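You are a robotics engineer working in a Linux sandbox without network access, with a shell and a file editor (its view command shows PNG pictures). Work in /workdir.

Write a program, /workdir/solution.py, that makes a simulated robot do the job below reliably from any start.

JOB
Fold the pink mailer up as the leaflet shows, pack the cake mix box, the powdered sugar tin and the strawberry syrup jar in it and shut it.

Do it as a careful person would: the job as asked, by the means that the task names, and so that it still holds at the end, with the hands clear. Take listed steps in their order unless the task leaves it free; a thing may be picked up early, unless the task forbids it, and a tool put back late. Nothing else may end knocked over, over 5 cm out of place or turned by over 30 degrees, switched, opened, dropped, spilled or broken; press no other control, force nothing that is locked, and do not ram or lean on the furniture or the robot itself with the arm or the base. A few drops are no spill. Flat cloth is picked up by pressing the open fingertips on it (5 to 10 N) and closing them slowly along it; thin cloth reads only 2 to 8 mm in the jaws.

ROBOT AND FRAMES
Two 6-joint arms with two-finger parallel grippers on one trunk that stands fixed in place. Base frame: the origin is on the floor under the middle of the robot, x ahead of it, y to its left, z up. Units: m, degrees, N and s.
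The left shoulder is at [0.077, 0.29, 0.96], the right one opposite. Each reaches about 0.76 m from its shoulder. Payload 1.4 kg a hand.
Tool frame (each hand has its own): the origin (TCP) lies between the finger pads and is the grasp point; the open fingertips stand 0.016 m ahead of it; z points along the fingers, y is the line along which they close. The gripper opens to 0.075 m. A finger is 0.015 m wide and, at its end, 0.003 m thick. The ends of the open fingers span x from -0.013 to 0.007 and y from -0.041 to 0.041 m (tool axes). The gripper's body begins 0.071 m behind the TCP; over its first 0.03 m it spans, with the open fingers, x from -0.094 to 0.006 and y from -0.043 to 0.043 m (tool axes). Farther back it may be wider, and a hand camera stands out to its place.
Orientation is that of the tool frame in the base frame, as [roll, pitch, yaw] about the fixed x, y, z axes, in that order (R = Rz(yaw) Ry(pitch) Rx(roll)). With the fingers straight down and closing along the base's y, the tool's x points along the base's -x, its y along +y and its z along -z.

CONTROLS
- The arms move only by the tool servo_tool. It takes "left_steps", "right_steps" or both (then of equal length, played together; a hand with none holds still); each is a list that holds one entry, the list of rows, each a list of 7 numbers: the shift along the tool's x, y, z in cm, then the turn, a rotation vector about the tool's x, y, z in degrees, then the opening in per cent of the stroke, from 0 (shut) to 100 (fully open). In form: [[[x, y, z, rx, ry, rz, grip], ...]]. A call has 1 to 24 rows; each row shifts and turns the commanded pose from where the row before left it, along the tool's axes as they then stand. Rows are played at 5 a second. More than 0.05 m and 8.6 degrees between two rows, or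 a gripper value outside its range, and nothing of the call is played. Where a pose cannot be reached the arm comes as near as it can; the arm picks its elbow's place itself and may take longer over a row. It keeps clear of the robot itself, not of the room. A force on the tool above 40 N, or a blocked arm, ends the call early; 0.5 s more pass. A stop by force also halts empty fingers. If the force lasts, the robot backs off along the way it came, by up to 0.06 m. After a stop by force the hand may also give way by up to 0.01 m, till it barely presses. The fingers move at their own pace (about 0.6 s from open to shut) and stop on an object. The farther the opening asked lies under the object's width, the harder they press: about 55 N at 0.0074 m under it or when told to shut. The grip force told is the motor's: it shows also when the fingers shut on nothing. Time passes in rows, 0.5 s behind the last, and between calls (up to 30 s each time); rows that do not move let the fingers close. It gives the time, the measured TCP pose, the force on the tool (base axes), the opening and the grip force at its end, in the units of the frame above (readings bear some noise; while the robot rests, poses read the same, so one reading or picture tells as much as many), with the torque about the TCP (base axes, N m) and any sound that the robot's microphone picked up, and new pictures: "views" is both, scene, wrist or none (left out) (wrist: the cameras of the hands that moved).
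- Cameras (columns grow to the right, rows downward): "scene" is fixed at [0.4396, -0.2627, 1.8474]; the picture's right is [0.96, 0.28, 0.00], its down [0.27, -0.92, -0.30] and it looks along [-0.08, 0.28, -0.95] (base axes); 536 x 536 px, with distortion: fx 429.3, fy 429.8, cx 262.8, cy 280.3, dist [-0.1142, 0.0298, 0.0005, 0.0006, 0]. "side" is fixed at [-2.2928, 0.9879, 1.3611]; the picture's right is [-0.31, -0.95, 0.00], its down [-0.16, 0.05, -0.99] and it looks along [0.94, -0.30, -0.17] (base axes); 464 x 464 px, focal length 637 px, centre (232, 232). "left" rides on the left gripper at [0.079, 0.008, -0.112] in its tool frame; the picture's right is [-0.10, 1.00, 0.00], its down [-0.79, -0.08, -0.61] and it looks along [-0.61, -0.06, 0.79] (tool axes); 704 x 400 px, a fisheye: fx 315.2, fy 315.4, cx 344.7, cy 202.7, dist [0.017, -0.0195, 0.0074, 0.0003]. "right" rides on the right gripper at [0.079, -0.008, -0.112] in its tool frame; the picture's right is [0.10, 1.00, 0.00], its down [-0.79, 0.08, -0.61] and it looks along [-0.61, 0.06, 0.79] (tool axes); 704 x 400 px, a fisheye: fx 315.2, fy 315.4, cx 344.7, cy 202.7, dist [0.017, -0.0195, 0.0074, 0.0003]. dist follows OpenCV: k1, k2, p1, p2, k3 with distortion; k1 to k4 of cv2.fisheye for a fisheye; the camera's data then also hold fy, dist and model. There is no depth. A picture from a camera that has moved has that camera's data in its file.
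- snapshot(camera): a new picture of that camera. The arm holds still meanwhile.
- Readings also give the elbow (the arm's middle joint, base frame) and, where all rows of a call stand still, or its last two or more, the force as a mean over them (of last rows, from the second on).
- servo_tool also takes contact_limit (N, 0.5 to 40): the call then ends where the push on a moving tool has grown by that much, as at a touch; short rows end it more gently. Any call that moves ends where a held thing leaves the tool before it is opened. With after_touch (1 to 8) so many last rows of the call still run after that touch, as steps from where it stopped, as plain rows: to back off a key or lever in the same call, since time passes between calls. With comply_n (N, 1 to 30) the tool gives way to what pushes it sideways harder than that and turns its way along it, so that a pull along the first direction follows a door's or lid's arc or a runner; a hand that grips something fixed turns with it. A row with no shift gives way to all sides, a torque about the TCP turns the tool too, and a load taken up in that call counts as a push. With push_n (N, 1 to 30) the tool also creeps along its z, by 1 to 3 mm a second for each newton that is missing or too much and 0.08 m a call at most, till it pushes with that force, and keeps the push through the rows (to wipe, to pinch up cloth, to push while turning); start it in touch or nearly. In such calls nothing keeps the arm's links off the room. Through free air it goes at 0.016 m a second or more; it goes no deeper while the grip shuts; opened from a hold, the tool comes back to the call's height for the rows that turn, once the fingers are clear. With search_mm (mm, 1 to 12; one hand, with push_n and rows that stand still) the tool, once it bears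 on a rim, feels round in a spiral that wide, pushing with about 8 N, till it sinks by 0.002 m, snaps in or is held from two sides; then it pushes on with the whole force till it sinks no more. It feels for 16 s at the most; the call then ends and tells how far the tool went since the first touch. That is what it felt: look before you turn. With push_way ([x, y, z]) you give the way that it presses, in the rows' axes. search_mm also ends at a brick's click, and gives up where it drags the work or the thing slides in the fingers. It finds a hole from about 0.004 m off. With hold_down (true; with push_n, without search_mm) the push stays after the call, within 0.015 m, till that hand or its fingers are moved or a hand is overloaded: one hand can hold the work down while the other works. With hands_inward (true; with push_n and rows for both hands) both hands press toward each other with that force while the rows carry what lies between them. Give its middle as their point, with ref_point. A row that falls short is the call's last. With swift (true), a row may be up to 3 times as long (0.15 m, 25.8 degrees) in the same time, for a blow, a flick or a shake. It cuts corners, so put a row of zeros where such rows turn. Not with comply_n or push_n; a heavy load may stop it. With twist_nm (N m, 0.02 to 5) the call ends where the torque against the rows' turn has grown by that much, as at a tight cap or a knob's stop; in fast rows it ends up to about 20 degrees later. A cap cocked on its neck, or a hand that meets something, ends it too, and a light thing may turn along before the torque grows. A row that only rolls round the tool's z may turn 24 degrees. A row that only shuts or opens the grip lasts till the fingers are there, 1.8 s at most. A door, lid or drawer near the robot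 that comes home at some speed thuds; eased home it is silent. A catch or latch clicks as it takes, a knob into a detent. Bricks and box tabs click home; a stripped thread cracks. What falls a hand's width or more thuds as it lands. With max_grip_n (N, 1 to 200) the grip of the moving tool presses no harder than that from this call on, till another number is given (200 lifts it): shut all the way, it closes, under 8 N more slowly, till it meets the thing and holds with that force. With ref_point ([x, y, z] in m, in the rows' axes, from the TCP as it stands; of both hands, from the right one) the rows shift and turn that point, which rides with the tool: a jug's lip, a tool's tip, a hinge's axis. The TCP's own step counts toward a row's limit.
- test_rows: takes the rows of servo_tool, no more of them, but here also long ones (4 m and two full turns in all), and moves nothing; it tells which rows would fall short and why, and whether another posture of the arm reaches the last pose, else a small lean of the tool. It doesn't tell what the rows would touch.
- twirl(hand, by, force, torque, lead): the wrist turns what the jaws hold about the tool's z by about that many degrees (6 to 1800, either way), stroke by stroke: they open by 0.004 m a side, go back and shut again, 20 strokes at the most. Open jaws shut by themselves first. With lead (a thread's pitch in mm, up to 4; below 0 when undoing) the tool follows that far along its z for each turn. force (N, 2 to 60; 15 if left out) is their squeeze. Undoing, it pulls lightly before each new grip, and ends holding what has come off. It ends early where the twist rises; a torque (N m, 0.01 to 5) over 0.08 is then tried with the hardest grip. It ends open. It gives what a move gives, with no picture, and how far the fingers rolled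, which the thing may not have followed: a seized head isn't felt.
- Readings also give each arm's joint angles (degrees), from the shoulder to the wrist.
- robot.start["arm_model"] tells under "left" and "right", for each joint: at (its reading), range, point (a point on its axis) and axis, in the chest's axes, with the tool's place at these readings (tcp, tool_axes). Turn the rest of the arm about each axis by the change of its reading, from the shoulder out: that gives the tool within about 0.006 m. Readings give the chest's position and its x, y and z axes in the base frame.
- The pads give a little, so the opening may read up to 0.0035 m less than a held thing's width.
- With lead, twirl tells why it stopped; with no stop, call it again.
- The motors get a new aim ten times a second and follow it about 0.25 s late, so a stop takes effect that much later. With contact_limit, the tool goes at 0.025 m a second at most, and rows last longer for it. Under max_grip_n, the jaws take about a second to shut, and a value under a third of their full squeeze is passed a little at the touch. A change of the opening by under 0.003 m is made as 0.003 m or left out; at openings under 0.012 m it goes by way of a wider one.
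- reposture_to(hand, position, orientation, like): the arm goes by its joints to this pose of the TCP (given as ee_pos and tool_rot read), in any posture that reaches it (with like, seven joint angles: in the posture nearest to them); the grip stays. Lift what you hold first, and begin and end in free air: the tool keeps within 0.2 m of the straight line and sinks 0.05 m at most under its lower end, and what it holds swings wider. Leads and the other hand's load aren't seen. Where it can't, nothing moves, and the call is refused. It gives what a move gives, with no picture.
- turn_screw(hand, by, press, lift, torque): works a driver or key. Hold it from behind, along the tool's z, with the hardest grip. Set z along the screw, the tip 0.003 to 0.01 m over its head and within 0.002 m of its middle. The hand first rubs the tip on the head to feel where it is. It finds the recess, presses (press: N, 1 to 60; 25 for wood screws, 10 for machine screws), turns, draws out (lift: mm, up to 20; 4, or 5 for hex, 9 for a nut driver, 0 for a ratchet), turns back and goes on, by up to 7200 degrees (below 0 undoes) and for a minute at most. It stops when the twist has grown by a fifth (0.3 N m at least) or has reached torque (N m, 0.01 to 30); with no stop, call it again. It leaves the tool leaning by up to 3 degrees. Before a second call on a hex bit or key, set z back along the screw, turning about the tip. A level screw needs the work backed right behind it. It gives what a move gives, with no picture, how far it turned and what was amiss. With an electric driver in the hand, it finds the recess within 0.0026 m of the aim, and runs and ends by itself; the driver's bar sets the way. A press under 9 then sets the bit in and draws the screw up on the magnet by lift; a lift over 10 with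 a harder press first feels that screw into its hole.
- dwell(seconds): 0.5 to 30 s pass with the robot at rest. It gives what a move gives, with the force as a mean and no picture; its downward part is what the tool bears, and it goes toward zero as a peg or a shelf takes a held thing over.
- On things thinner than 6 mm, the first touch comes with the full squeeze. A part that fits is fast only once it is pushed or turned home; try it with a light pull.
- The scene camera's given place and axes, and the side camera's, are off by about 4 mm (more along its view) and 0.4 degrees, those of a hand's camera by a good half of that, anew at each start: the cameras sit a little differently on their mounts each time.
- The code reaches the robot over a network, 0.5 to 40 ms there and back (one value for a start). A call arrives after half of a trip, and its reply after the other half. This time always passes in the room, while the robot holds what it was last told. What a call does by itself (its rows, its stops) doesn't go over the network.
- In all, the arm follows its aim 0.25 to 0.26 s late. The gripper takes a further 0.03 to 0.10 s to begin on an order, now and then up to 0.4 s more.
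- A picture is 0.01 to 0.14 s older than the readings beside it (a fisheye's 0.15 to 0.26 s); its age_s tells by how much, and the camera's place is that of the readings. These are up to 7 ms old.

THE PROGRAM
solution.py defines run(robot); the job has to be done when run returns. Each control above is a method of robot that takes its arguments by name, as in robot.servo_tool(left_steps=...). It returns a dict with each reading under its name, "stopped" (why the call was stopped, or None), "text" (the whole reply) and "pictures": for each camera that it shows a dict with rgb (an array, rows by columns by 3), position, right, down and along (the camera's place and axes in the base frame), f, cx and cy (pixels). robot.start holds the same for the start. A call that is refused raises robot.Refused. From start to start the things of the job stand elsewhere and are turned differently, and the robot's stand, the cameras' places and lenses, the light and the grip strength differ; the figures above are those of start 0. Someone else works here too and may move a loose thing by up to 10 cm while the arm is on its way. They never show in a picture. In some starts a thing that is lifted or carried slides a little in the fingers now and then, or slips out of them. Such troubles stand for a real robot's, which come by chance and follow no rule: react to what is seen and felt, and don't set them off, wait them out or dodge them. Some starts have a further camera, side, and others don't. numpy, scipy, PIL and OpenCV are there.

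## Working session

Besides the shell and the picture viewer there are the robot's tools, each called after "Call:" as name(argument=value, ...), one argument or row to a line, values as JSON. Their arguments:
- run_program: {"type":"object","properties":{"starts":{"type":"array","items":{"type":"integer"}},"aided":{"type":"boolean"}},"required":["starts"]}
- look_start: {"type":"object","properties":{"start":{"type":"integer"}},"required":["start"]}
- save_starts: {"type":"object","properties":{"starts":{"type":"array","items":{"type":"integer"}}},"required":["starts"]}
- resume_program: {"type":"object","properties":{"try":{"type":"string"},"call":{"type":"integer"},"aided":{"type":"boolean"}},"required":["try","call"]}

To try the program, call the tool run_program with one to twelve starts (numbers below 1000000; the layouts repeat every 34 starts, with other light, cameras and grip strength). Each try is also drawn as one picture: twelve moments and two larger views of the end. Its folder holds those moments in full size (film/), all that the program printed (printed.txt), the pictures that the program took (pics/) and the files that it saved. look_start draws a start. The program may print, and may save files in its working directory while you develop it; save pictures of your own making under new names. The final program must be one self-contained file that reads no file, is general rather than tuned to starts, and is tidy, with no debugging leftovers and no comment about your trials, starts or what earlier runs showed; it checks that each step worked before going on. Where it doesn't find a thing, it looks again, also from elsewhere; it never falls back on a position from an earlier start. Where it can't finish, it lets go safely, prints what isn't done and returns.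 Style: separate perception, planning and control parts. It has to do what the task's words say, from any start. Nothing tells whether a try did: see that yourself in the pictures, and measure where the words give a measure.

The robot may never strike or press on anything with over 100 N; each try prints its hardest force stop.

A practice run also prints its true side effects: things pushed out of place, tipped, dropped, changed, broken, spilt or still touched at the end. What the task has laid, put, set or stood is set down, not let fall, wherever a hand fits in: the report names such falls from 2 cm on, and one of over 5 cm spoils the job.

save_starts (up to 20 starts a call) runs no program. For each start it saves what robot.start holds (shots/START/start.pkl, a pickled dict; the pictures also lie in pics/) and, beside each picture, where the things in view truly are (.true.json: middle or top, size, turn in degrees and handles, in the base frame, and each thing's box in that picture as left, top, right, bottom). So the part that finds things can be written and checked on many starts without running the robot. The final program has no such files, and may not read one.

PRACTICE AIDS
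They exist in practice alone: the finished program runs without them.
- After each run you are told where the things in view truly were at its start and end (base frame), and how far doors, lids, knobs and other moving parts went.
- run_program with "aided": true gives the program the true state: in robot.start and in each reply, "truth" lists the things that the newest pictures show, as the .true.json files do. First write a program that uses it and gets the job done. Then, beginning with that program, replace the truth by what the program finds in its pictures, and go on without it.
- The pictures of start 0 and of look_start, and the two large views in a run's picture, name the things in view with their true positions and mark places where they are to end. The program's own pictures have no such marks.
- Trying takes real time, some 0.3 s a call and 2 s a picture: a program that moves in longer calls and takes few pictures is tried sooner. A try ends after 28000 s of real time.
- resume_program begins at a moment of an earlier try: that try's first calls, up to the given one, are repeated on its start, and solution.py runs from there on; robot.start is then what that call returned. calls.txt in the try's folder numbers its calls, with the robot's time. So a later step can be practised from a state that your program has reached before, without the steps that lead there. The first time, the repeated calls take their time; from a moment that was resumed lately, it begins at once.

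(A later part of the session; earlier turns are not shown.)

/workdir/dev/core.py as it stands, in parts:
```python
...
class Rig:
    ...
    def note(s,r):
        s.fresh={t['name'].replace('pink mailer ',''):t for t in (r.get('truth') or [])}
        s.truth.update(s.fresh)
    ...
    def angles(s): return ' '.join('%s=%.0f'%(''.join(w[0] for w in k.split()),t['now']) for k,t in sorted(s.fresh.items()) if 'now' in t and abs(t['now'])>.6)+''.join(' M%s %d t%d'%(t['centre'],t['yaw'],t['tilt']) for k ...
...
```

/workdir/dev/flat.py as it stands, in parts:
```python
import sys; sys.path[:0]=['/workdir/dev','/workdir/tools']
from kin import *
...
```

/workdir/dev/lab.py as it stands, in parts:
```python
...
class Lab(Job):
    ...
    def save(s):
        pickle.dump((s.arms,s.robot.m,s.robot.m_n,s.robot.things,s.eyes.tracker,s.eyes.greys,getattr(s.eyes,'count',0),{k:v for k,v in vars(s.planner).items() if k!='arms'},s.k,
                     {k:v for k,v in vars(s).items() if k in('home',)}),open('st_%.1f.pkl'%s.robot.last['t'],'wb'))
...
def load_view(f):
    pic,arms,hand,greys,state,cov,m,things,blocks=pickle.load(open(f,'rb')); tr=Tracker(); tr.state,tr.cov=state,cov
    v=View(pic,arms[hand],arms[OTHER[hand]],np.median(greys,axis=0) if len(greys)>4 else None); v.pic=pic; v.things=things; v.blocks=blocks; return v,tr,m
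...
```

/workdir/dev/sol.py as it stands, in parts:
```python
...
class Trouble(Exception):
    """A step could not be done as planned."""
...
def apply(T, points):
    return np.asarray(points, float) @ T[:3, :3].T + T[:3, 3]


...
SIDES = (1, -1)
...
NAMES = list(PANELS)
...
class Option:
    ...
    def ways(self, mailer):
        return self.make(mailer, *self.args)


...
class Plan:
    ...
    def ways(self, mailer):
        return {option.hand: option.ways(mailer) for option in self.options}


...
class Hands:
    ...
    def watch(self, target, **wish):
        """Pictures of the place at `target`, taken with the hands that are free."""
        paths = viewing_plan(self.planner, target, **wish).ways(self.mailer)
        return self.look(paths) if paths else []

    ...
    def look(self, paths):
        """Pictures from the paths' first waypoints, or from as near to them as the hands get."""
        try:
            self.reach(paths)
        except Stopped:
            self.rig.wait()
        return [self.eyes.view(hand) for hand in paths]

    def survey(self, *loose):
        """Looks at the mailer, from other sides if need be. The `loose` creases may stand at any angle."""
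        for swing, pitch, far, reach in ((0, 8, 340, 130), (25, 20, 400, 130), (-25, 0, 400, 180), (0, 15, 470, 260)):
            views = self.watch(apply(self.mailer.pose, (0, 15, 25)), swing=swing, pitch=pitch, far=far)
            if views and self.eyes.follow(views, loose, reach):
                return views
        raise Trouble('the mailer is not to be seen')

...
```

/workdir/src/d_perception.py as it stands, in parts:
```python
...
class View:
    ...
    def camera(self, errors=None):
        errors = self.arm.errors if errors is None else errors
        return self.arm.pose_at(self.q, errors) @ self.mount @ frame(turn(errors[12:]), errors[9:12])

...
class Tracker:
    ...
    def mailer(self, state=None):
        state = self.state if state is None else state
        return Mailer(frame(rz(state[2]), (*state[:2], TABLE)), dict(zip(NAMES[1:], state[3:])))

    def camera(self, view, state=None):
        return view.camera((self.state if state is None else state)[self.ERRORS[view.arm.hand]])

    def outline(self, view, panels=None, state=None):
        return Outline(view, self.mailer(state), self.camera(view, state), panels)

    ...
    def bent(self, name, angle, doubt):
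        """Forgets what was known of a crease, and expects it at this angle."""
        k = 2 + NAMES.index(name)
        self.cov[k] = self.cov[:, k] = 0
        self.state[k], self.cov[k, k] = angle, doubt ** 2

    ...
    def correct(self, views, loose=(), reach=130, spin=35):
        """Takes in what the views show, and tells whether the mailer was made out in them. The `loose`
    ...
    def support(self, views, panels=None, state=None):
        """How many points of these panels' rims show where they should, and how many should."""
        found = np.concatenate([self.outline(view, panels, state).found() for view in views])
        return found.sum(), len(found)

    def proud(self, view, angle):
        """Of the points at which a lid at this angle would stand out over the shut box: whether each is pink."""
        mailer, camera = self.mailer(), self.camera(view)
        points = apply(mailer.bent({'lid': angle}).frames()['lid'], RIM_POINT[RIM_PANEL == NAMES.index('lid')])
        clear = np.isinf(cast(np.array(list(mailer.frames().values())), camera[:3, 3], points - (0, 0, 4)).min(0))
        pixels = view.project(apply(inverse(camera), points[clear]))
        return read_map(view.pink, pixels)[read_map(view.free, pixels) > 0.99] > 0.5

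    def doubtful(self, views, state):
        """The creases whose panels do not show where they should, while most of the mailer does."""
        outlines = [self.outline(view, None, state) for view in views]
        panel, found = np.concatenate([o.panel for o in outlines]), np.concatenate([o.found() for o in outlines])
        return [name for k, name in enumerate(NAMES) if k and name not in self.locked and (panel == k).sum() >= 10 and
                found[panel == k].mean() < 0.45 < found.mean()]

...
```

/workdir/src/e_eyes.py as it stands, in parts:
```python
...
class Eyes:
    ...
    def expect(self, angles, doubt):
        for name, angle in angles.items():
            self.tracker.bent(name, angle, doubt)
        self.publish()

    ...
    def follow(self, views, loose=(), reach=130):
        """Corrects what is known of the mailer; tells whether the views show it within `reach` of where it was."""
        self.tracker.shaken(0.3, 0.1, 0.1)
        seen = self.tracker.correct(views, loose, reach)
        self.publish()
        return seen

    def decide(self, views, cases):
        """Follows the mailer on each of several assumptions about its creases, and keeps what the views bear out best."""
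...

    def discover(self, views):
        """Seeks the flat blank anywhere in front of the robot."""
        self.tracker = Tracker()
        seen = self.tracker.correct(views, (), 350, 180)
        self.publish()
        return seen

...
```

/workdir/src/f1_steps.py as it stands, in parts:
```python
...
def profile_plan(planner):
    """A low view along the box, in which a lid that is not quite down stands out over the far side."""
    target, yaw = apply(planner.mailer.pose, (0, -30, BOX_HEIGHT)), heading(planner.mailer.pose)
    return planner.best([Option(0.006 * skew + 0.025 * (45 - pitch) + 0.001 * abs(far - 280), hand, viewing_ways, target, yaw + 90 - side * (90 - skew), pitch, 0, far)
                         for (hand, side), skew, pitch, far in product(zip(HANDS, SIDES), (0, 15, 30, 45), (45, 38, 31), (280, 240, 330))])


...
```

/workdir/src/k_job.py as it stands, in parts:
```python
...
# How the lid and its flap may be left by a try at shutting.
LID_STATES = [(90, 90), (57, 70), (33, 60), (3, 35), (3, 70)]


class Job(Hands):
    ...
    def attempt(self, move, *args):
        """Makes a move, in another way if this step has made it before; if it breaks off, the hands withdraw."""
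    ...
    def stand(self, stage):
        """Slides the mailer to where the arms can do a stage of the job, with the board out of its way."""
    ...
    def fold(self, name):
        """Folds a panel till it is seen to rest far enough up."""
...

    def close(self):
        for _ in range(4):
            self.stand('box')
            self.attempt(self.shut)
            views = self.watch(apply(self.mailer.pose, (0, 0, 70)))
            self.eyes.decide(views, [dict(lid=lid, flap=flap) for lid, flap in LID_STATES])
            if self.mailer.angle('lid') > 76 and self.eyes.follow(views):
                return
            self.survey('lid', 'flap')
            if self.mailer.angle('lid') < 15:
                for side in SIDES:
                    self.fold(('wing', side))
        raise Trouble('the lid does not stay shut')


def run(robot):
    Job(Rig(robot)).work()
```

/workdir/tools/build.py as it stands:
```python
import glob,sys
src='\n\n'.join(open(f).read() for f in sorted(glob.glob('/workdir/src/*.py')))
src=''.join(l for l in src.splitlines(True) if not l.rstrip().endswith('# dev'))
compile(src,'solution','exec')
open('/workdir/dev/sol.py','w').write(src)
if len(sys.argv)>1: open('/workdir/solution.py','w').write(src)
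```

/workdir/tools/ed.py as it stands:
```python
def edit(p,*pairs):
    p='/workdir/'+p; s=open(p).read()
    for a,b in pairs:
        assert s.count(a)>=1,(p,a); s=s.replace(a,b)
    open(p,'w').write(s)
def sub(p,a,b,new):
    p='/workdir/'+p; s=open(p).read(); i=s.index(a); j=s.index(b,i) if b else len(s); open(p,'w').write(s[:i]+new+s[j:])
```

Call:
resume_program(
  try="097_start301",
  call=894,
  aided=true,
)

```text
start 301: the program ran to its end; ended at 988 s after 52 calls; force stops 0; side effects: none; picture: runs/102_start301/film.png
truly, at the start (base frame, m): pink mailer middle [0.373, -0.021, 0.741], turned -95.0 degrees; cake mix box middle [0.547, -0.507, 0.766], turned -116.0 degrees; pink mailer inside top [0.377, -0.021, 0.743], turned -95.0 degrees; powdered sugar tin middle [0.475, -0.45, 0.766], turned -131.0 degrees; strawberry syrup jar middle [0.388, -0.436, 0.773], turned -119.0 degrees; pink mailer front wall middle [0.271, -0.012, 0.741], turned to 0.0 degrees (shut 90.0, open 0.0); pink mailer right front ear middle [0.261, -0.147, 0.741], turned to -0.0 degrees (shut 90.0, open 0.0); pink mailer left front ear middle [0.283, 0.122, 0.741], turned to -0.0 degrees (shut 90.0, open 0.0); pink mailer right outer wall middle [0.361, -0.166, 0.741], turned to 0.0 degrees (shut 90.0, open 0.0); pink mailer right wall top middle [0.358, -0.205, 0.741], turned to 0.0 degrees (shut 90.0, open 0.0); pink mailer left outer wall middle [0.385, 0.123, 0.741], turned to 0.0 degrees (shut 90.0, open 0.0); pink mailer back wall middle [0.476, -0.03, 0.741], turned to -0.0 degrees (shut 90.0, open 0.0); pink mailer right inner wall middle [0.355, -0.244, 0.741], turned to 0.0 degrees (shut 90.0, open 0.0); pink mailer left wall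 top middle [0.389, 0.163, 0.741], turned to 0.0 degrees (shut 90.0, open 0.0); pink mailer right back ear middle [0.463, -0.164, 0.741], turned to 0.0 degrees (shut 90.0, open 0.0); pink mailer left back ear middle [0.486, 0.105, 0.741], turned to 0.0 degrees (shut 90.0, open 0.0)
truly, at the end (base frame, m): pink mailer left wall top middle [0.385, 0.186, 0.814], turned to 93.6 degrees (shut 90.0, open 0.0); pink mailer left lid wing middle [0.385, 0.177, 0.785], turned to 90.7 degrees (shut 90.0, open 0.0); pink mailer left outer wall middle [0.385, 0.189, 0.778], turned to 89.6 degrees (shut 90.0, open 0.0); pink mailer left inner wall middle [0.385, 0.182, 0.778], turned to 85.8 degrees (shut 90.0, open 0.0); pink mailer right wall top middle [0.385, -0.024, 0.815], turned to 77.9 degrees (shut 90.0, open 0.0); pink mailer right outer wall middle [0.385, -0.028, 0.778], turned to 89.7 degrees (shut 90.0, open 0.0); pink mailer lid middle [0.385, 0.081, 0.812], turned to 91.0 degrees (shut 90.0, open 0.0); pink mailer right inner wall middle [0.385, -0.021, 0.78], turned to 101.4 degrees (shut 90.0, open 0.0); pink mailer front wall middle [0.318, 0.081, 0.778], turned to 89.4 degrees (shut 90.0, open 0.0); pink mailer back wall middle [0.451, 0.081, 0.778], turned to 90.9 degrees (shut 90.0, open 0.0); small goods board middle [0.472, -0.466, 0.746], turned -119.0 degrees; dish towel middle [0.581, 0.548, 0.769], its own corners [[0.681, 0.472, 0.741], [0.543, 0.546, 0.741], [0.429, 0.534, 0.747], [0.68, 0.54, 0.786]], 16% lying open
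truly, parts that move: pink mailer front wall turns from 90 (shut) to 0 (open) degrees: 0 at the start, 0 to 89.4 on the way, 89.4 at the end; pink mailer right front ear turns from 90 (shut) to 0 (open) degrees: -0 at the start, -0 to 89.6 on the way, 89.6 at the end; pink mailer left front ear turns from 90 (shut) to 0 (open) degrees: -0 at the start, -0 to 89.6 on the way, 89.6 at the end; pink mailer right outer wall turns from 90 (shut) to 0 (open) degrees: 0 at the start, 0 to 89.7 on the way, 89.7 at the end; pink mailer right wall top turns from 90 (shut) to 0 (open) degrees: 0 at the start, 0 to 77.9 on the way, 77.9 at the end; pink mailer left outer wall turns from 90 (shut) to 0 (open) degrees: 0 at the start, 0 to 89.6 on the way, 89.6 at the end; pink mailer back wall turns from 90 (shut) to 0 (open) degrees: -0 at the start, -0 to 91 on the way, 90.9 at the end; pink mailer right inner wall turns from 90 (shut) to 0 (open) degrees: 0 at the start, 0 to 101.4 on the way, 101.4 at the end
```

```bash
cd /workdir; cat runs/102_start301/log.txt | cut -c1-200; cd runs/102_start301/pics; ls | grep png
```

```text
start 927.2 lid 81.4 flap 97.1 back 90.9 front 89.4 (-4,-101,197) [0.3, 1.2, -1.8]
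REALIGN left True (0,0)
REALIGN right True (0,0)
   001  d(0,0,0) r.baea+90 l.baea+90 | M(385,81,-90) fr=89 ba=91 li=81 fl=97 r.frea=90 r.ou=90 r.ri=78 r.in=101 r.wi=90 l.frea=90 l.ou=90 l.ri=94 l.in=86 l.wi=91
1.0 [('right', (np.float64(90.48381246770067), 45, 0, 280))]
ajar 003r (263,-21,170) [(87, 0, 0), (85, 1, 1), (83, 36, 38), (81, 38, 42), (78, 16, 45)]
1.0 [('left', (np.float64(-89.51618753229933), 45, 0, 280))]
ajar 004l (-264,-22,169) [(87, 0, 0), (85, 1, 1), (83, 38, 38), (81, 42, 42), (78, 31, 45)]
ajar 939.7 lid 81.4 flap 97.1 back 90.9 front 89.4 (-115,-29,138) [-0.5, 0.6, 0.2]
 -14  homeL 1.00 (0,-38,84) cam-124 lean(0,0)
   005  li+10 fl-9 r.baea+90 l.baea+90 | 
     home  L e(-1,-3,0) F(0,0,20) w0.0 g41 | li=91 fl=88
     off  L e(-1,-1,-1) F(0,0,-1) w0.0 g41 | 
     home  L e(2,0,0) F(0,-1,18) w0.0 g41 | 
     off  L e(-1,-2,-1) F(0,1,-2) w0.0 g41 | 
0.95 [('right', (np.float64(90.54176013798161), 45, 0, 330))]
shut 006r (310,-23,187) [(87, 0, 0), (85, 0, 1), (83, 5, 37), (81, 4, 41), (78, 3, 44)]
1.0 [('left', (np.float64(-89.45823986201839), 45, 0, 280))]
shut 007l (-264,-24,169) [(87, 0, 0), (85, 1, 1), (83, 29, 37), (81, 23, 41), (78, 0, 45)]
shut 987.7 lid 91.0 flap 88.7 back 90.9 front 89.4 (-115,-32,136) [-0.3, -0.2, 0.9]
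END t=988 M(385,81,-90.0) fl=89 li=91 fr=89 l.ri=94 l.wi=91 l.frea=90 r.ri=78 l.in=86 l.ou=90 r.in=101 r.ou=90 ba=91 r.frea=90 r.wi=90
1000_scene.png
949_scene.png
950_left.png
956_left.png
957_right.png
960_right.png
963_left.png
964_scene.png
967_left.png
976_scene.png
981_scene.png
986_scene.png
991_scene.png
996_right.png
999_left.png
```

```bash
cd /workdir; cat > /tmp/v.py <<'E'
import os,sys; sys.path.insert(0,'/workdir/dev')
from lab import *
W=Image.new('RGB',(1408,800))
for i,t in enumerate(('003r','004l','006r','007l')):
    v,tr,m=load_view('runs/102_start301/v_%s.pkl'%t); im=v.pic['rgb'].copy()
    M=tr.mailer(); cam=tr.camera(v)
    o=tr.outline(v)
    for p in o.at: cv2.circle(im,tuple(p.astype(int).tolist()),1,(0,255,0),-1)
    W.paste(Image.fromarray(im),((i%2)*704,(i//2)*400))
    r=[]
    for lid in (91,86,81,75):
        t2=deepcopy(tr); t2.bent('lid',lid,.3); t2.bent('flap',179-lid,.3); t2.locked=set(NAMES[1:]); t2.correct([v]); f,d=t2.support([v]); r.append('%d: %.0f (%d/%d)'%(lid,f-.55*d,f,d))
    print(t,r)
W.save('v/a.png')
E
python3 /tmp/v.py
```

```text
003r ['91: 47 (123/139)', '86: 49 (116/122)', '81: 47 (110/115)', '75: 24 (77/96)']
004l ['91: 44 (119/137)', '86: 47 (116/125)', '81: 50 (114/117)', '75: 37 (101/116)']
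006r ['91: 79 (175/175)', '86: 81 (183/185)', '81: 57 (149/167)', '75: 28 (107/143)']
007l ['91: 59 (131/131)', '86: 53 (123/127)', '81: 30 (96/120)', '75: 8 (61/96)']
```

View /workdir/v/a.png

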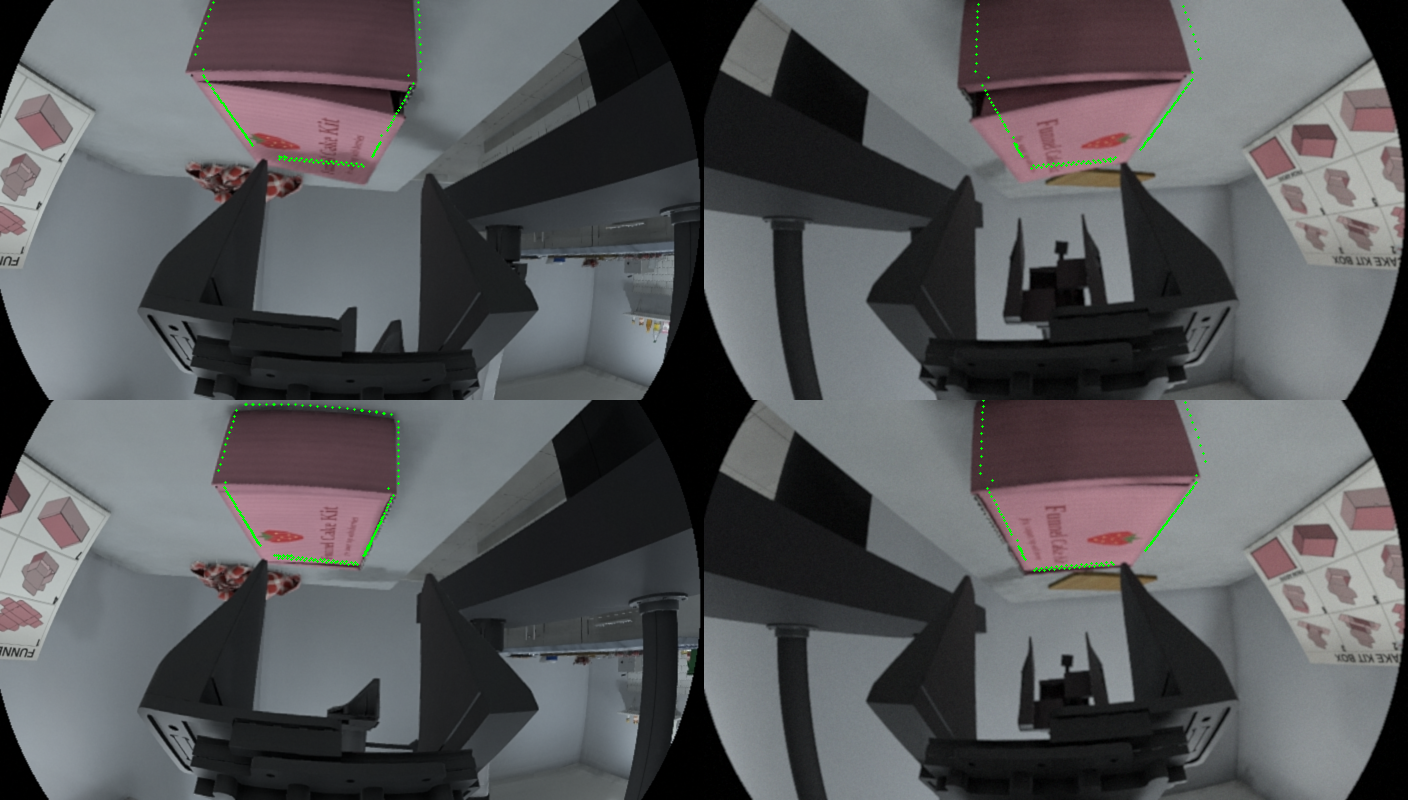

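```bash
cd /workdir; cat > /tmp/e3.py <<'E'
import sys; sys.path.insert(0,'/workdir/tools')
from ed import *
sub('src/d_perception.py',"    def proud(self, view, angle):","    def doubtful(self","")
edit('src/f1_steps.py',("0.001 * abs(far - 280)","0.002 * abs(far - 340)"),("(45, 38, 31), (280, 240, 330))","(45, 38, 31), (340, 300, 380))"),
 ("in which a lid that is not quite down stands out over the far side","in which a lid that is not quite down stands out"))
edit('src/e_eyes.py',("    def discover(self, views):",'''    def misfit(self, views, angles):
        """The share of the mailer's rim that the views do not bear out, if its creases stand at just these angles."""
        tracker = deepcopy(self.tracker)
        for name, angle in angles.items():
            tracker.bent(name, angle, 0.3)
        tracker.locked = set(NAMES)
        tracker.correct(views)
        found, due = tracker.support(views)
        return 1 - found / (due + 1)

    def discover(self, views):'''))
sub('src/k_job.py',"    def close(self):","def run(robot)",'''    def close(self):
        """Tucks the flap in and presses the lid home, till it is seen to stay down."""
        for _ in range(8):
            if self.mailer.angle('lid') < TUCKED:
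                self.stand('box')
                self.attempt(self.shut)
            else:
                self.attempt(self.press_home)
                if self.lid_is_down():
                    return
            self.view_lid()
        raise Trouble('the lid does not stay shut')

    def view_lid(self):
        """Looks whether the flap is in behind the front wall. If the lid stands open, its wings are seen to."""
        views = self.watch(apply(self.mailer.pose, (0, 0, 70)))
        self.eyes.decide(views, [dict(lid=lid, flap=flap) for lid, flap in LID_STATES])
        if self.mailer.angle('lid') >= TUCKED and self.eyes.follow(views):
            return self.eyes.expect({'lid': 90, 'flap': 90, ('wing', 1): 90, ('wing', -1): 90}, 1)
        self.survey('lid', 'flap')
        if self.mailer.angle('lid') < 15:
            for side in SIDES:
                self.fold(('wing', side))

    def lid_is_down(self):
        views = self.look(profile_plan(self.planner).ways(self.mailer))
        down, *ajar = (self.eyes.misfit(views, dict(lid=lid, flap=179 - lid)) for lid in (91, 82, 74))
        self.note('down %.2f ajar %.2f %.2f' % (down, *ajar))  # dev
        return down < min(0.25, *ajar)


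''')
edit('src/k_job.py',("(3, 35), (3, 70)]\n","(3, 35), (3, 70)]\nTUCKED = 76     # from this angle of the lid on, its flap is in the box\n"))
E
python3 /tmp/e3.py; python3 tools/build.py; cat src/g_stands.py
```

```text
# ---------------------------------------------------------------------------------------------
# Planning: where the mailer has to stand
# ---------------------------------------------------------------------------------------------

# For each stage: the value at which its plans have ample room, and the places (x, y, heading) round which the
# arms have the reach for it. Near CENTRE they have it for all stages. Each place has its mirror image.
CENTRE = (380, 95, -88)
FLAT = list(product((325, 345, 365, 385, 405, 425), range(0, 241, 30), range(-100, -45, 10)))
STAGES = {
    'inner': (0.5, FLAT),
    'front': (0.4, [(x, y, a) for x, y, a in FLAT if x >= np.interp(a, [-80, -70, -60], [380, 360, 325])]),
    'back ear': (0.4, list(product((325, 345, 365, 380), range(0, 181, 30), range(-100, -55, 10)))),
    'front ear': (0.4, FLAT),
    'crank': (0.2, [(x + 2.3 * (a + 90), y, a) for x, y, a in product((335, 350, 365), range(45, 251, 25), range(-90, -55, 5))]),
    'box': (0.4, list(product((380, 400, 420), range(5, 131, 30), (-90,))))}


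def with_mirrored(places):
    places = np.array(places, float)
    return np.vstack([places, places * (1, -1, -1) - (0, 0, 180)])


def stage_plans(planner, stage):
    """The plans for what is left to do of a stage. Those for the erected box count for less after the first, as it is easily moved."""
    mailer = planner.mailer

    def given(angles, later=False):
        return planner.supposing(mailer=mailer.bent(angles), keeper=None, floor=max(planner.floor, 0.2) if later else planner.floor)

    if stage == 'crank':
        ahead = crank_advance(planner)
        yield crank_plan(planner, ahead)
        yield roll_plan(planner.supposing(mailer=Mailer(mailer.pose @ shift(y=ahead - 25), {**mailer.angles, 'back': 86})), -crank_side(mailer))
    elif stage == 'box':
        angles = {(name, side): 90 for name in ('outer', 'rim', 'inner') for side in SIDES}
        sides = [side for side in SIDES if mailer.angle(('outer', side)) < 70]
        wings = [side for side in SIDES if mailer.angle(('wing', side)) < LEAST['wing']]
        for side in sides:
            yield roll_plan(given({}), side)
        for side in wings:
            yield wing_plan(given(angles, sides or side != wings[0]), side)
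            angles['wing', side] = 90
        yield lid_plan(given(angles, sides or wings))
    else:
        for name in [n for n in NAMES if kind(n) == stage and mailer.angle(n) < LEAST[stage]]:
            if stage == 'front ear':
                yield front_ear_plan(planner, name[1])
                continue
            if mailer.angle(name) < LIFTED:
                yield pinch_lift_plan(planner, name)
            if stage != 'inner':
                yield scoop_plan(given({name: max(mailer.angle(name), 15)}), name)


def stage_value(planner, stage, beat):
    """How well a stage can be done where the mailer stands; `beat` if no better than that."""
    value = STAGES[stage][0]
    for plan in stage_plans(planner.supposing(floor=beat), stage):
        value = min(value, plan.value)
        if value <= beat:
            break
    return value


def margins(planner, places, blocks=None):
    """How far the mailer would keep off the other things at each of the places."""
    frames = np.array(list(Mailer(np.eye(4), planner.mailer.angles).frames().values()))
    rim, poses = rim_points(frames)[::2], poses_of(places, TABLE)
    blocks = [b for b in planner.blocks if b.packed is None] if blocks is None else blocks
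    return np.min([np.full(len(poses), 99)] + [outside(carried(inverse(b.pose) @ poses, rim), b.edges).min(1) for b in blocks], axis=0)


def crank_advance(planner):
    """How far the mailer is to slide away from the trunk while its back wall is raised, to give the next hand room."""
    mailer = planner.mailer
    x, _, a = with_mirrored([place_of(mailer.pose)])[int(crank_side(mailer) > 0)]
    raised = planner.supposing(mailer=mailer.bent({'back': 90}))
    steps = np.linspace(np.clip(np.interp(wrap(a + 90), [0, 15, 30], [406, 412, 445]) - x, 15, 60), 10, 6)
    return steps[np.argmax(np.minimum(margins(raised, [place_of(mailer.pose @ shift(y=far - 8)) for far in steps]), 3))]


def riders(planner):
    """The board and the goods that stand on it."""
    board = planner.block('board')
    return [b for b in planner.blocks if b.name != 'leaflet' and outside(apply(inverse(board.pose), b.pose[:3, 3]), board.edges) < 0]


def choose_stand(planner, stage, shunned=()):
    """The pose for a stage, or None if the mailer may stay where it is. The board may be in its way, at a cost.
    At the `shunned` places the arms have met their limits."""
    here, (ample, places) = place_of(planner.mailer.pose), STAGES[stage]
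    places, weights, board = with_mirrored([CENTRE] + places), np.array([1, 1, 3]), riders(planner)
    pressed = np.array(list(product((-1, 1), (-1, 1), [0]))) * ((200, 30, 0) if stage == 'inner' else (110, 70, 0))
    drawback = np.maximum(outside(carried(poses_of(np.vstack([places, here]), TABLE), pressed), planner.table).max(1), 0) / (250 if stage == 'box' else 100)
    for place in shunned:
        drawback += 0.3 * np.exp(-(((np.vstack([places, here]) - place) * weights / 35) ** 2).sum(1))
    fixed = margins(planner, places, [b for b in planner.blocks if b not in board and b.packed is None])
    costs = (np.interp(fixed, [-100, 5, 30], [3, 0.15, 0]) + np.interp(margins(planner, places, board), [-100, -50, 4, 10, 35], [2, 0.6, 0.35, 0.15, 0]) +
             cdist(places * weights, with_mirrored([CENTRE]) * weights).min(1) / 1200 +
             np.linalg.norm((places - here) * weights, axis=1) / 2000 + drawback[:-1] + 0.1)
    chosen, value = None, stage_value(planner, stage, planner.floor) - drawback[-1] - (stage == 'crank') * 0.05
    value = -np.inf if value <= planner.floor else value
    for k in np.argsort(costs)[:25]:
        if ample - costs[k] > value:
            pose = poses_of([places[k]], TABLE)[0]
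            supposed = planner.supposing(mailer=replace(planner.mailer, pose=pose))
            found = stage_value(supposed, stage, max(value + costs[k], planner.floor))
            if found > max(value + costs[k], planner.floor):
                chosen, value = pose, found - costs[k]
    return chosen


def board_shifts(planner):
    """Vectors by which the board can be shifted without leaving the table or meeting other things, the shortest first."""
    board, moving = planner.block('board'), riders(planner)
    rim = apply(board.pose, board.ring(0)[0])
    for far, toward in product((30, 45, 60, 80, 105), range(0, 360, 20)):
        by = far * np.array([cos(toward), sin(toward), 0])
        room = [outside(apply(inverse(b.pose), rim + by), b.edges).min() for b in planner.blocks if b not in moving]
        room.append(margins(planner, [place_of(planner.mailer.pose)], [board.at(shift(*by) @ board.pose)])[0])
        if min(room) > 10 and outside(board.pose[:3, 3] + by, planner.table) < -25:
            yield by


def clearing_shift(planner, target):
    """How to shift the board out of the way of the mailer's target pose; None if it need not be, or cannot."""
    board, place = planner.block('board'), [place_of(target)]
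    if margins(planner, place, [board])[0] < 7:
        return next((by for by in board_shifts(planner) if margins(planner, place, [board.at(shift(*by) @ board.pose)])[0] > 20 and
                     shove_plan(planner.supposing(floor=0.2), by).options), None)
    return None


def nearing_shift(planner, good, value):
    """How to shift the board so that taking a good on it is worth more than `value` (None if there is no such way), and that worth."""
    def distance(by):
        return min(np.linalg.norm(good.pose[:3, 3] + by - MOUNT[hand]) for hand in HANDS)

    chosen = None
    shifts = sorted(board_shifts(planner), key=distance) if good in riders(planner) else []
    for far in (45, 60, 80, 105):
        for by in [by for by in shifts if abs(np.linalg.norm(by) - far) < 1][:2]:
            found = take_value(planner, {b.name: shift(*by) for b in riders(planner)}, good) - far / 1000
            if found > value and shove_plan(planner.supposing(floor=0), by).options:
                chosen, value = by, found
    return chosen, value


def packing_move(planner, good, enough):
    """What to do next to get a good into the box: 'carry' or 'turn' it by a plan, or 'shift' the board by a vector.
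    It goes straight into the box if that is worth `enough`."""
    direct = pack_plan(planner, good)
    if direct.value > enough:
        return 'carry', direct
    fetch = fetch_plan(planner, good)
    if fetch.value > 0.45:
        return 'carry', fetch
    plan = max(direct, fetch, key=lambda p: p.value)
    by, value = nearing_shift(planner, good, max(plan.value, 0) + 0.1)
    turn_plan = Plan(0) if good.round or value > 0.45 else nudge_plan(planner, good)
    if turn_plan.options:
        return 'turn', turn_plan
    return ('carry', plan) if by is None else ('shift', by)


def next_stop(planner, target):
    """Where to slide the mailer next on its way to the target pose, keeping off the other things."""
    start, end = place_of(planner.mailer.pose), place_of(target)
    detours = np.random.default_rng(0).normal(0, 1, (120, 3)) * np.outer(np.linspace(0, 1, 120), (70, 70, 18))
    wanted = min(*margins(planner, [start, end]), 12)

    def cost(detour):
        via = (start + end) / 2 + detour
        tight = wanted - margins(planner, np.vstack([np.linspace(start, via, 6), np.linspace(via, end, 6)])).min()
        return max(tight - 2, 0) + 0.05 * np.linalg.norm(detour * (1, 1, 3))

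    detour = min(detours, key=cost)
    leg = (start + end) / 2 + detour - start if detour.any() else end - start
    return poses_of([start + leg / np.ceil(max(np.linalg.norm(leg[:2]) / 170, abs(leg[2]) / 36, 1e-3))], TABLE)[0]
```

```bash
cd /workdir; sed -n 260,494p src/j_moves.py
```

```text
        plan = overfold_plan(self.planner.supposing(keeper=hand), -np.sign(apply(inverse(E), pressed.pose[:3, 3])[0]))
        if not plan.options:
            raise Trouble('the second hand does not reach the front wall')
        over, touch, down = plan.ways(self.mailer)[other]
        self.go({other: over})
        self.move({other: [touch.moved(E, z=8)]})
        self.rig.settle([other], 2)
        for part in (0.5, 1):
            push = part * force * np.array([0, 0.2, -1])
            self.move({other: [blend_ways(touch, down, part * force / 28).pressing(E, push)],
                       hand: [pressed.moved(E, y=0.2 * part * force, z=-0.4 * part * force).pressing(E, push)]}, step=8, hold=int(4 * part))
        self.note('crush %d' % force, E, hand, other, truth=1)  # dev
        self.move({other: [touch, over.moved(E, y=-6, z=15)], hand: [pressed]}, step=20)
        self.go({other: PARKED[other]})
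        self.eyes.expect({('front ear', side): -20 for side in SIDES}, 10)

    def front_ear(self, side):
        """Sweeps a front ear round while the other hand holds the front wall."""
        (hand, ways), (other, holding) = self.approach(front_ear_plan, side).items()
        M, name = self.mailer.pose, ('front ear', side)
        self.move({hand: [ways[1]], other: [holding[1]]})
        self.rig.settle([other], 2)
        if self.rig.grip(other, 0, 30) < 1.2:
            raise Trouble('the jaws missed the front wall')
        self.move({other: [replace(holding[1], width=0).pressing(M, (0, 0, -6))]})
        self.move({hand: ways[2:-1]}, step=15, hold=4)
        self.note('sweep', M, hand, other, truth=1)  # dev
        self.move({hand: [w.moved(M) for w in ways[-3:-7:-1]] + [ways[-6].moved(M, z=55)]}, step=25)
        self.move({other: [replace(holding[1], width=0)]})
        self.rig.grip(other, 50)
        self.move({other: [holding[0]]}, step=20)
        self.eyes.expect({name: 0.59 * (ways[-2].angles[name] - 12)}, 6)

    def crank(self):
        """Raises the back wall by its ear, and keeps hold of it."""
        (hand, ways), = self.approach(crank_plan, crank_advance(self.planner)).items()
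        M, arm = self.mailer.pose, self.arms[hand]
        self.move({hand: [ways[1]]})
        self.rig.settle([hand], 2)
        if self.rig.grip(hand, 0, hold=1) < 1.2:
            raise Trouble('the jaws missed the back ear')
        self.note('gripped', M, hand)  # dev
        rise, press = ([replace(w, width=0) for w in part] for part in (ways[2:-5], ways[-5:]))
        self.move({hand: rise}, step=14)
        self.note('cranked', M, hand, truth=1)  # dev
        self.eyes.pushed(15, 5, 3, rise[-1].carry @ M)
        self.eyes.expect({'back': 25}, 12)
        drift = shift(*(apply(arm.pose(), tip()) - apply(arm.goal.pose, tip()))[:2])
        press = [replace(w, pose=drift @ w.pose) for w in press]
        last = self.pin(hand, press)
        self.note('stop', M, hand, truth=1)  # dev
        self.rig.grip(hand, 0, hold=2)
        self.note('held', M, hand, truth=1)  # dev
        self.planner.keeper = hand
        self.eyes.pushed(10, 4, 1, drift @ last.carry @ M)
        self.eyes.expect(last.angles, 5)

    def pin(self, hand, ways):
        """Takes a back ear down the waypoints while it pivots in a light grip; gives the one that is reached.
        An ear that lags cocks the jaws. The hand then goes back a little, and pulls harder till the ear runs again."""
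        arm, M, k = self.arms[hand], self.mailer.pose, 0
        for squeeze, more in PIN_TRIES:
            self.move({hand: [ways[k].pressing(M, (0, -1, -6))]})
            self.rig.grip(hand, 0, squeeze, hold=2)
            self.note('eased', M, hand, truth=1)  # dev
            for k in range(k + 1, len(ways)):
                self.move({hand: [replace(ways[k], force=ways[k].force - M[:3, :3] @ (0, more, more / 3))]}, step=5, hold=2)
                self.note('pin', M, hand, truth=1)  # dev
                if arm.miss()[2] < -5:
                    break
                more *= arm.miss()[2] < 4
            else:
                self.move({hand: ways[-1:]}, hold=3)
                return ways[-1]
            k = max(k - 2, 0)
        self.move({hand: [ways[k].pressing(M, (0, -1, -6))]}, step=5)
        return ways[k]

    def tilt_back(self, angle):
        """Turns the hand that holds a back ear till the back wall stands at this angle."""
        hand, M = self.planner.keeper, self.mailer.pose
        pose = M @ about(rx(angle - self.mailer.angle('back')), (0, 66.5, CARD / 2)) @ inverse(M) @ self.arms[hand].pose()
        self.move({hand: [Way(pose).pressing(M, (0, 0, -8), apply(inverse(pose) @ M, (apply(inverse(M), pose[:3, 3])[0], 25, 0)))]}, step=6)
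        self.eyes.pushed(3, 1)
        self.eyes.expect({'back': angle}, 4)

    def back_ear(self, side, last):
        """Bends a back ear that stands out too far inward again."""
        (hand, ways), = self.approach(back_ear_plan, side, last).items()
        M = self.mailer.pose
        self.move({hand: ways[1:]}, step=12, hold=2)
        self.note('bent', M, hand, truth=1)  # dev
        self.move({hand: [w.moved(M) for w in ways[:2:-1]] + [ways[3].moved(M, y=-30, z=50)]}, step=20)
        self.eyes.expect({('back ear', side): 86}, 6)

    def roll(self, side):
        """Rolls a side over its ears while the other hand holds the mailer down."""
        (hand, ways), = self.approach(roll_plan, side).items()
        M, holder = self.mailer.pose, self.planner.keeper
        self.move({hand: [ways[1]]})
        self.rig.settle([hand], 2)
        hold = self.arms[holder].goal
        hold = replace(hold, at=apply(inverse(hold.pose) @ M, (-side * 85, 20, 0)))

        def holding(w):
            return {holder: [replace(hold, force=np.r_[-0.5 * w.force[:2], -14])]}

        self.move({hand: ways[2:5], **holding(ways[4])}, step=8, max_grip_n=200)
        self.eyes.expect({('outer', side): 60, ('inner', side): 60}, 25)
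        self.rig.steer(hand, ways[5:-2], holding, step=8)
        lowered = ways[-3].moved(M, z=ways[-2].pose[2, 3] - ways[-3].pose[2, 3])
        self.move({hand: [lowered, ways[-2]], holder: [hold.pressing(M, (0, 0, -8))]}, step=4, hold=3)
        self.note('closed', M, hand, holder, truth=1)  # dev
        self.seat(hand, side)

    def reseat(self, side):
        """Goes astride a side that is rolled but not locked, and seats it."""
        (hand, ways), = self.approach(seat_plan, side).items()
        self.move({hand: [ways[1]]}, step=10, hold=1, contact_limit=12)
        self.seat(hand, side)

    def seat(self, hand, side):
        """Feels where a rolled side stands, pushes its tabs out over their slots, and presses on its rim till both click."""
        arm, clicks = self.arms[hand], self.rig.clicks
        if abs(arm.miss()[2]) > 12 or not 6 < self.rig.grip(hand, 0, 35) < 16:
            raise Trouble('the side is not between the jaws')
        off = apply(inverse(self.mailer.pose) @ arm.pose(), tip())[0] - side * 104.5
        self.eyes.pushed(5, 2, 1, self.mailer.pose @ shift(off))
        self.eyes.expect({('outer', side): 90, ('rim', side): 70, ('inner', side): 108}, 4)
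        self.rig.grip(hand, 15)
        for cant, force in ((9, 27), (11.5, 29), (13.5, 30), (7, 32), (15.5, 31), (4, 33)):
            rest, *ways = [astride(self.mailer, side, height, 15, n, part * cant)
                           for height, n, part in ((17, 0, 0), (15, 5, 0.7), (14, 10, 1), (14, 20, 1), (15, force, 0.8))]
            self.move({hand: [rest]}, step=5)
            try:
                self.move({hand: ways}, step=5, hold=1)
            except Barred:
                pass
            self.note('pressed', self.mailer.pose, hand, truth=2)  # dev
            self.move({hand: [ways[0], rest]})
            if self.rig.clicks - clicks >= 2:
                break
        self.move({hand: [astride(self.mailer, side, 25, 30)]})

    def take_over(self, side):
        """A hand takes hold of a rolled side, and the other one lets go."""
        hand, holder = HANDS[side > 0], self.planner.keeper
        if apart(self.arms[hand].pose(), astride(self.mailer, side, 25, 13).pose)[0] > 15:
            self.move({hand: self.approach(seat_plan, side)[hand][1:]}, step=10)
        self.move({hand: [astride(self.mailer, side, 25, 13)]})
        if self.rig.grip(hand, 0) < 5:
            raise Trouble('the jaws missed the side')
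        if holder:
            self.let_go(holder)
        self.planner.keeper = hand

    def grasp(self, hand, good, take):
        """Lowers open jaws round a good, once they stand well over it, and shuts them. Gives the width that they reach."""
        level = np.eye(4)
        for height, within in ((32, 2.5), (12, 3), (0, 2)):
            self.move({hand: [take.moved(level, z=height)]}, step=8, hold=1)
            if self.arms[hand].miss()[2] < -11 and height < 30:
                raise Trouble(f'a finger came down on the {good.name}')
            self.rig.settle([hand], within)
        held = self.rig.grip(hand, 0, 14)
        self.note('taken', good.pose, hand)  # dev
        if abs(held - good.size[0]) > 8:
            raise Trouble(f'the jaws missed the {good.name}')
        return held

    def transfer(self, good, plan):
        """Carries a good as planned."""
        hand, (_, take, *planned) = self.hover(plan, good)
        arm, level, held = self.arms[hand], np.eye(4), self.grasp(hand, good, take)
        slip, grasp = inverse(take.pose) @ arm.pose(), inverse(take.pose) @ good.pose

        def due():
            return [replace(w, pose=w.pose @ slip, width=held) for w in plan.ways(self.mailer)[hand][2:]]

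        self.planner.blocks.remove(good)
        try:
            arm.weight = WEIGHT[good.name]
            self.move({hand: [replace(take.moved(level, z=45), width=held)]}, carrying=True)
            arm.load = apply(inverse(take.pose), good.corners())
            self.go({hand: due()[0]}, carrying=True)
            if plan.options[0].make is pack_ways:
                self.eyes.follow([self.eyes.view(hand)], reach=90)
            above, lower, put = due()
            self.move({hand: [above, lower]}, hold=1, carrying=True)
            self.rig.settle([hand], 2)
            self.move({hand: [put.moved(level, z=5)]}, step=8, hold=1, carrying=True)
            self.rig.settle([hand], 2)
            self.move({hand: [put.moved(level, z=-1)]}, step=3, hold=1, carrying=True)
            self.note('put', self.mailer.pose, hand)  # dev
        finally:
            good.pose = self.resting(arm.pose() @ inverse(slip) @ grasp)
            self.planner.blocks.append(good)
        self.rig.grip(hand, planned[-1].width)
        self.move({hand: [replace(w, width=arm.goal.width) for w in (lower, above)]})

    def adjust(self, good):
        """Takes a good that stands in the box, and slides it to its place."""
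        (hand, (_, lower, take, end, *away)), = self.approach(adjust_plan, good).items()
        self.move({hand: [lower]})
        held, start = self.grasp(hand, good, take), self.arms[hand].pose()
        self.move({hand: [replace(w, width=held).moved(np.eye(4), z=2) for w in (take, end)]}, step=5, hold=1)
        self.rig.settle([hand], 2)
        self.move({hand: [replace(end, width=held)]}, hold=1)
        good.pose = self.resting(self.arms[hand].pose() @ inverse(start) @ good.pose)
        self.rig.grip(hand, end.width)
        self.move({hand: away})

    def resting(self, pose):
        """The pose of a good once it stands on what is under it."""
        board, place = self.planner.block('board'), pose[:3, 3]
        height = (board.size[2] if outside(apply(inverse(board.pose), place), board.edges) < 0 else
                  CARD if outside(apply(inverse(self.mailer.pose), place), EDGES[0]) < 0 else 0)
        return poses_of([place_of(pose)], TABLE + height)[0]

    def wing(self, side):
        """Folds a wing flat onto the lid, so that it springs back no farther than upright."""
        (hand, ways), (other, holding) = self.approach(wing_plan, side).items()
        M = self.mailer.pose
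        self.move({hand: [ways[1]], other: [holding[1]]}, hold=1)
        self.rig.settle([other], 2)
        self.rig.grip(other, 0, 30)
        hold = self.arms[other].goal
        self.move({hand: ways[2:-1], other: [replace(hold, force=np.r_[-0.5 * w.force[:2], -10]) for w in ways[2:-1]]}, step=12, hold=3)
        self.note('sweep', M, hand, other, truth=1)  # dev
        self.move({hand: [w.moved(M) for w in ways[-3:-6:-1]] + ways[-1:]}, step=20)
        self.move({other: [hold]})
        self.rig.grip(other, holding[0].width)
        self.move({other: [holding[0]]}, step=20)
        self.eyes.expect({('wing', side): 90}, 6)
        self.eyes.expect({'lid': self.mailer.angle('lid')}, 4)
```

```bash
cd /workdir; grep -n "def shove_ways" -B1 -A26 src/f1_steps.py; awk '/== 11 /,/== 12 /' runs/096_start247/log.txt | cut -c1-170 | head -60; awk '/== 17 /,0' runs/096_start247/log.txt | cut -c1-170; grep -h "find board" runs/096_start247/log.txt | head -8
```

```text
456-
457:def shove_ways(_, place, camera, lean, board, by):
458-    """Shut fingertips press on the board and take it along."""
459-    down = replace(press_way(board.pose @ shift(z=board.size[2]), place, camera, lean, ('board',)), shy=SHY)
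460-    along = [replace(down.moved(np.eye(4), *by * t), touch=('board', 'palm', *PLACES)) for t in (0.5, 1)]
461-    return [down.moved(board.pose, z=45), down] + along + [along[-1].moved(board.pose, z=45)]
462-
463-
464-def shove_plan(planner, by):
465-    """Shifts the board by a vector. The nearer the fingers are to the line along which its middle goes, the less it turns."""
466-    board = planner.block('board')
467-    x, y, _ = unit(by) @ board.pose[:3, :3]
468-    places = sorted(product((-110, -80, -45, 0, 45, 80, 110), (-62, 0, 62)), key=lambda p: abs(p[0] * y - p[1] * x) - 0.2 * (p[0] * x + p[1] * y))
469-    places = [p for p in places if outside(apply(board.pose, (*p, 0)) + by, planner.table) < 15]
470-    return planner.best([o for hand in HANDS for o in hold_options(board.pose, hand, places, shove_ways, board, by, tilts=(22, 40, 52), step=0.025)])
471-
472-
473-def wing_ways(mailer, side, swing, start, end, last=174, radius=47):
474-    """Shut fingertips sweep a wing forward and round onto the lid. They push low down, so that the lid gives little."""
475-    name, M, first = ('wing', side), mailer.pose, mailer.angle(('wing', side))
476-    ways = []
477-    for a in np.r_[first - 6, np.linspace(first + 15, last, 9)]:
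478-        angles = {name: a, 'lid': mailer.angle('lid') + 7 * cos(a) * (a > first)}
479-        point = apply(inverse(M) @ mailer.bent(angles).frames()[name], (side * (97 + radius), 200, 0))
480-        lean = side * np.interp(a, [0, 70, 170], [start[0], 30, end[0]]), -np.interp(a, [15, 140], [start[1], end[1]])
481-        w = way(M, point, -90 - side * swing * np.clip(a / 140, 0, 1), lean, angles=angles, touch=(name, 'lid'))
482-        ways.append(touching(w, mailer, name, CREASE_MOMENT['wing'] / radius * (a > first)))
483-    return [ways[0].moved(M, x=side * 45, y=12, z=25), ways[0].moved(M, y=12)] + ways + [ways[6].moved(M, x=side * 30, y=-25, z=30)]
== 11 pack[] t=606 call 590 cpu 132
   find board 073r 0.55 (671,-46,43,0) d(12,-29)
   find cake 073r 0.85 (609,-104,-134,12) d(0,2)
   find tin 073r 0.72 (684,-54,43,12) d(-1,2)
   find jar 073r 0.92 (725,25,43,12) d(-1,2)
   find cake 074r 0.88 (609,-102,-134,7) d(0,4)
 -603  shoveR board 0.06 (160,284,15) cam-120 lean(43,-29) || (211,253,60) cam-120 lean(43,-29)
   find board 075r 0.34 (671,-46,43,0) d(-1,2)
     slid  R e(-9,-4,-12) F(-2,1,14) w0.0 g41 | ba=89
   find board 076r 0.52 (662,-54,43,0) d(-8,-2)
   find cake 076r 0.89 (604,-106,-135,12) d(-2,2)
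   find tin 076r 0.70 (681,-57,43,12) d(-3,1)
   find jar 076r 0.91 (719,19,43,12) d(-6,-1)
   find cake 077r 0.88 (604,-106,-135,9) d(-2,2)
 -641  shoveR board -0.01 (15,258,15) cam-82 lean(43,-29) || (74,247,60) cam-82 lean(43,-29)
   find board 078r 0.33 (662,-54,43,0) d(-8,-2)
     slid  R e(-4,-8,-7) F(0,-1,13) w0.0 g40 | 
   find board 079r 0.44 (645,-69,43,0) d(-25,-17)
   find cake 079r 0.94 (597,-124,-135,12) d(-5,0)
   find tin 079r 0.70 (677,-60,43,12) d(-8,-2)
   find jar 079r 0.65 (713,16,43,12) d(-12,-3)
   find cake 080r 0.94 (600,-122,-136,8) d(-2,2)
 -677  shoveR board 0.02 (151,291,15) cam-124 lean(-10,-39) || (190,268,60) cam-124 lean(-10,-39)
   find board 081r 0.36 (645,-69,43,0) d(-25,-17)
     slid  R e(-2,-4,-10) F(1,4,16) w0.0 g41 | 
   find board 082r 0.50 (644,-92,42,0) d(-10,-3)
   find cake 082r 0.94 (580,-157,-137,12) d(-5,1)
   find tin 082r 0.71 (662,-95,42,12) d(-7,0)
   find jar 082r 0.90 (700,-21,42,12) d(-11,-3)
   find cake 083r 0.92 (584,-156,-137,10) d(-1,2)
 -711  shoveR board 0.45 (175,288,15) cam-85 lean(42,-31) || (204,253,60) cam-85 lean(42,-31)
   find board 084r 0.39 (644,-92,42,0) d(-10,-3)
     slid  R e(0,-10,-6) F(-1,0,12) w0.0 g40 | 
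   find board 085r 0.52 (644,-95,41,0) d(-10,-6)
   find cake 085r 0.92 (563,-165,-154,12) d(-4,-1)
   find tin 085r 0.69 (663,-98,41,12) d(-6,-3)
   find jar 085r 0.90 (701,-24,41,12) d(-10,-6)
   find cake 086r 0.93 (564,-162,-154,12) d(-3,2)
 -745  shoveR board 0.43 (161,214,13) cam-72 lean(7,-21) || (199,191,58) cam-72 lean(7,-21)
   find board 087r 0.46 (655,-87,41,0) d(1,2)
     slid  R e(-4,8,-7) F(1,6,14) w0.0 g41 | 
   find board 088r 0.61 (626,-120,41,0) d(-8,-1)
   find cake 088r 0.90 (545,-192,-154,12) d(-2,2)
   find tin 088r 0.71 (646,-123,41,12) d(-3,2)
   find jar 088r 0.91 (685,-48,41,12) d(-5,0)
   find cake 089r 0.92 (546,-193,-154,11) d(-1,1)
 -771  fetchR cake 0.69 (230,149,23) cam-155 lean(0,0) || (177,163,23) cam167 lean(0,0)
   find cake 090r 0.91 (546,-192,-153,11) d(-1,2)
     taken  R e(1,0,-4) F(1,0,3) w52.2 g14 | 
     put  R e(-1,0,0) F(0,-1,2) w52.2 g13 | 
   find cake 091r 0.88 (557,-142,168,9) d(-4,-1)
 -809  packR cake 0.82 (172,161,23) cam-13 lean(25,-6) || (-32,7,14) cam-90 lean(0,-26)
   find cake 092r 0.78 (560,-140,168,8) d(-1,1)
     taken  R e(1,1,1) F(1,2,2) w52.5 g8 | 
     put  R e(-1,1,0) F(-1,0,2) w52.5 g9 | 
   find cake 095r 1.39 (397,63,92,3) d(-4,0)
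878 s: done with packing the goods, shove, shove, shove, shove, shove, transfer, transfer
== 12 pack[] t=878 call 856 cpu 203
== 17 put_board_back[] t=1161 call 1108 cpu 291
 -1108  shoveL board 0.84 (45,281,15) cam138 lean(-25,-31) || (-56,315,60) cam138 lean(-25,-31)
   find board 119l 0.34 (626,-120,41,0) d(-8,-1)
     slid  L e(-6,7,-8) F(-2,-2,16) w0.0 g40 | 
   find board 120r 0.91 (661,-14,43,0) d(-5,1)
1191 s: done with putting the board back, shove
END t=1209 M(390,35,-88.4) l.baea=90 ba=91 l.ou=90 l.wi=90 l.ri=93 li=91 l.in=86 l.frea=90 fr=89 r.baea=90 r.ou=90 r.in=92 r.ri=87 r.frea=90 r.wi=89 fl=89
   find board 008r 0.61 (640,-24,52,0)
   find board 018r 0.60 (641,-24,53,0)
   find board 019l 0.55 (658,-19,53,0) d(-1,-2)
   find board 073r 0.55 (671,-46,43,0) d(12,-29)
   find board 075r 0.34 (671,-46,43,0) d(-1,2)
   find board 076r 0.52 (662,-54,43,0) d(-8,-2)
   find board 078r 0.33 (662,-54,43,0) d(-8,-2)
   find board 079r 0.44 (645,-69,43,0) d(-25,-17)
```

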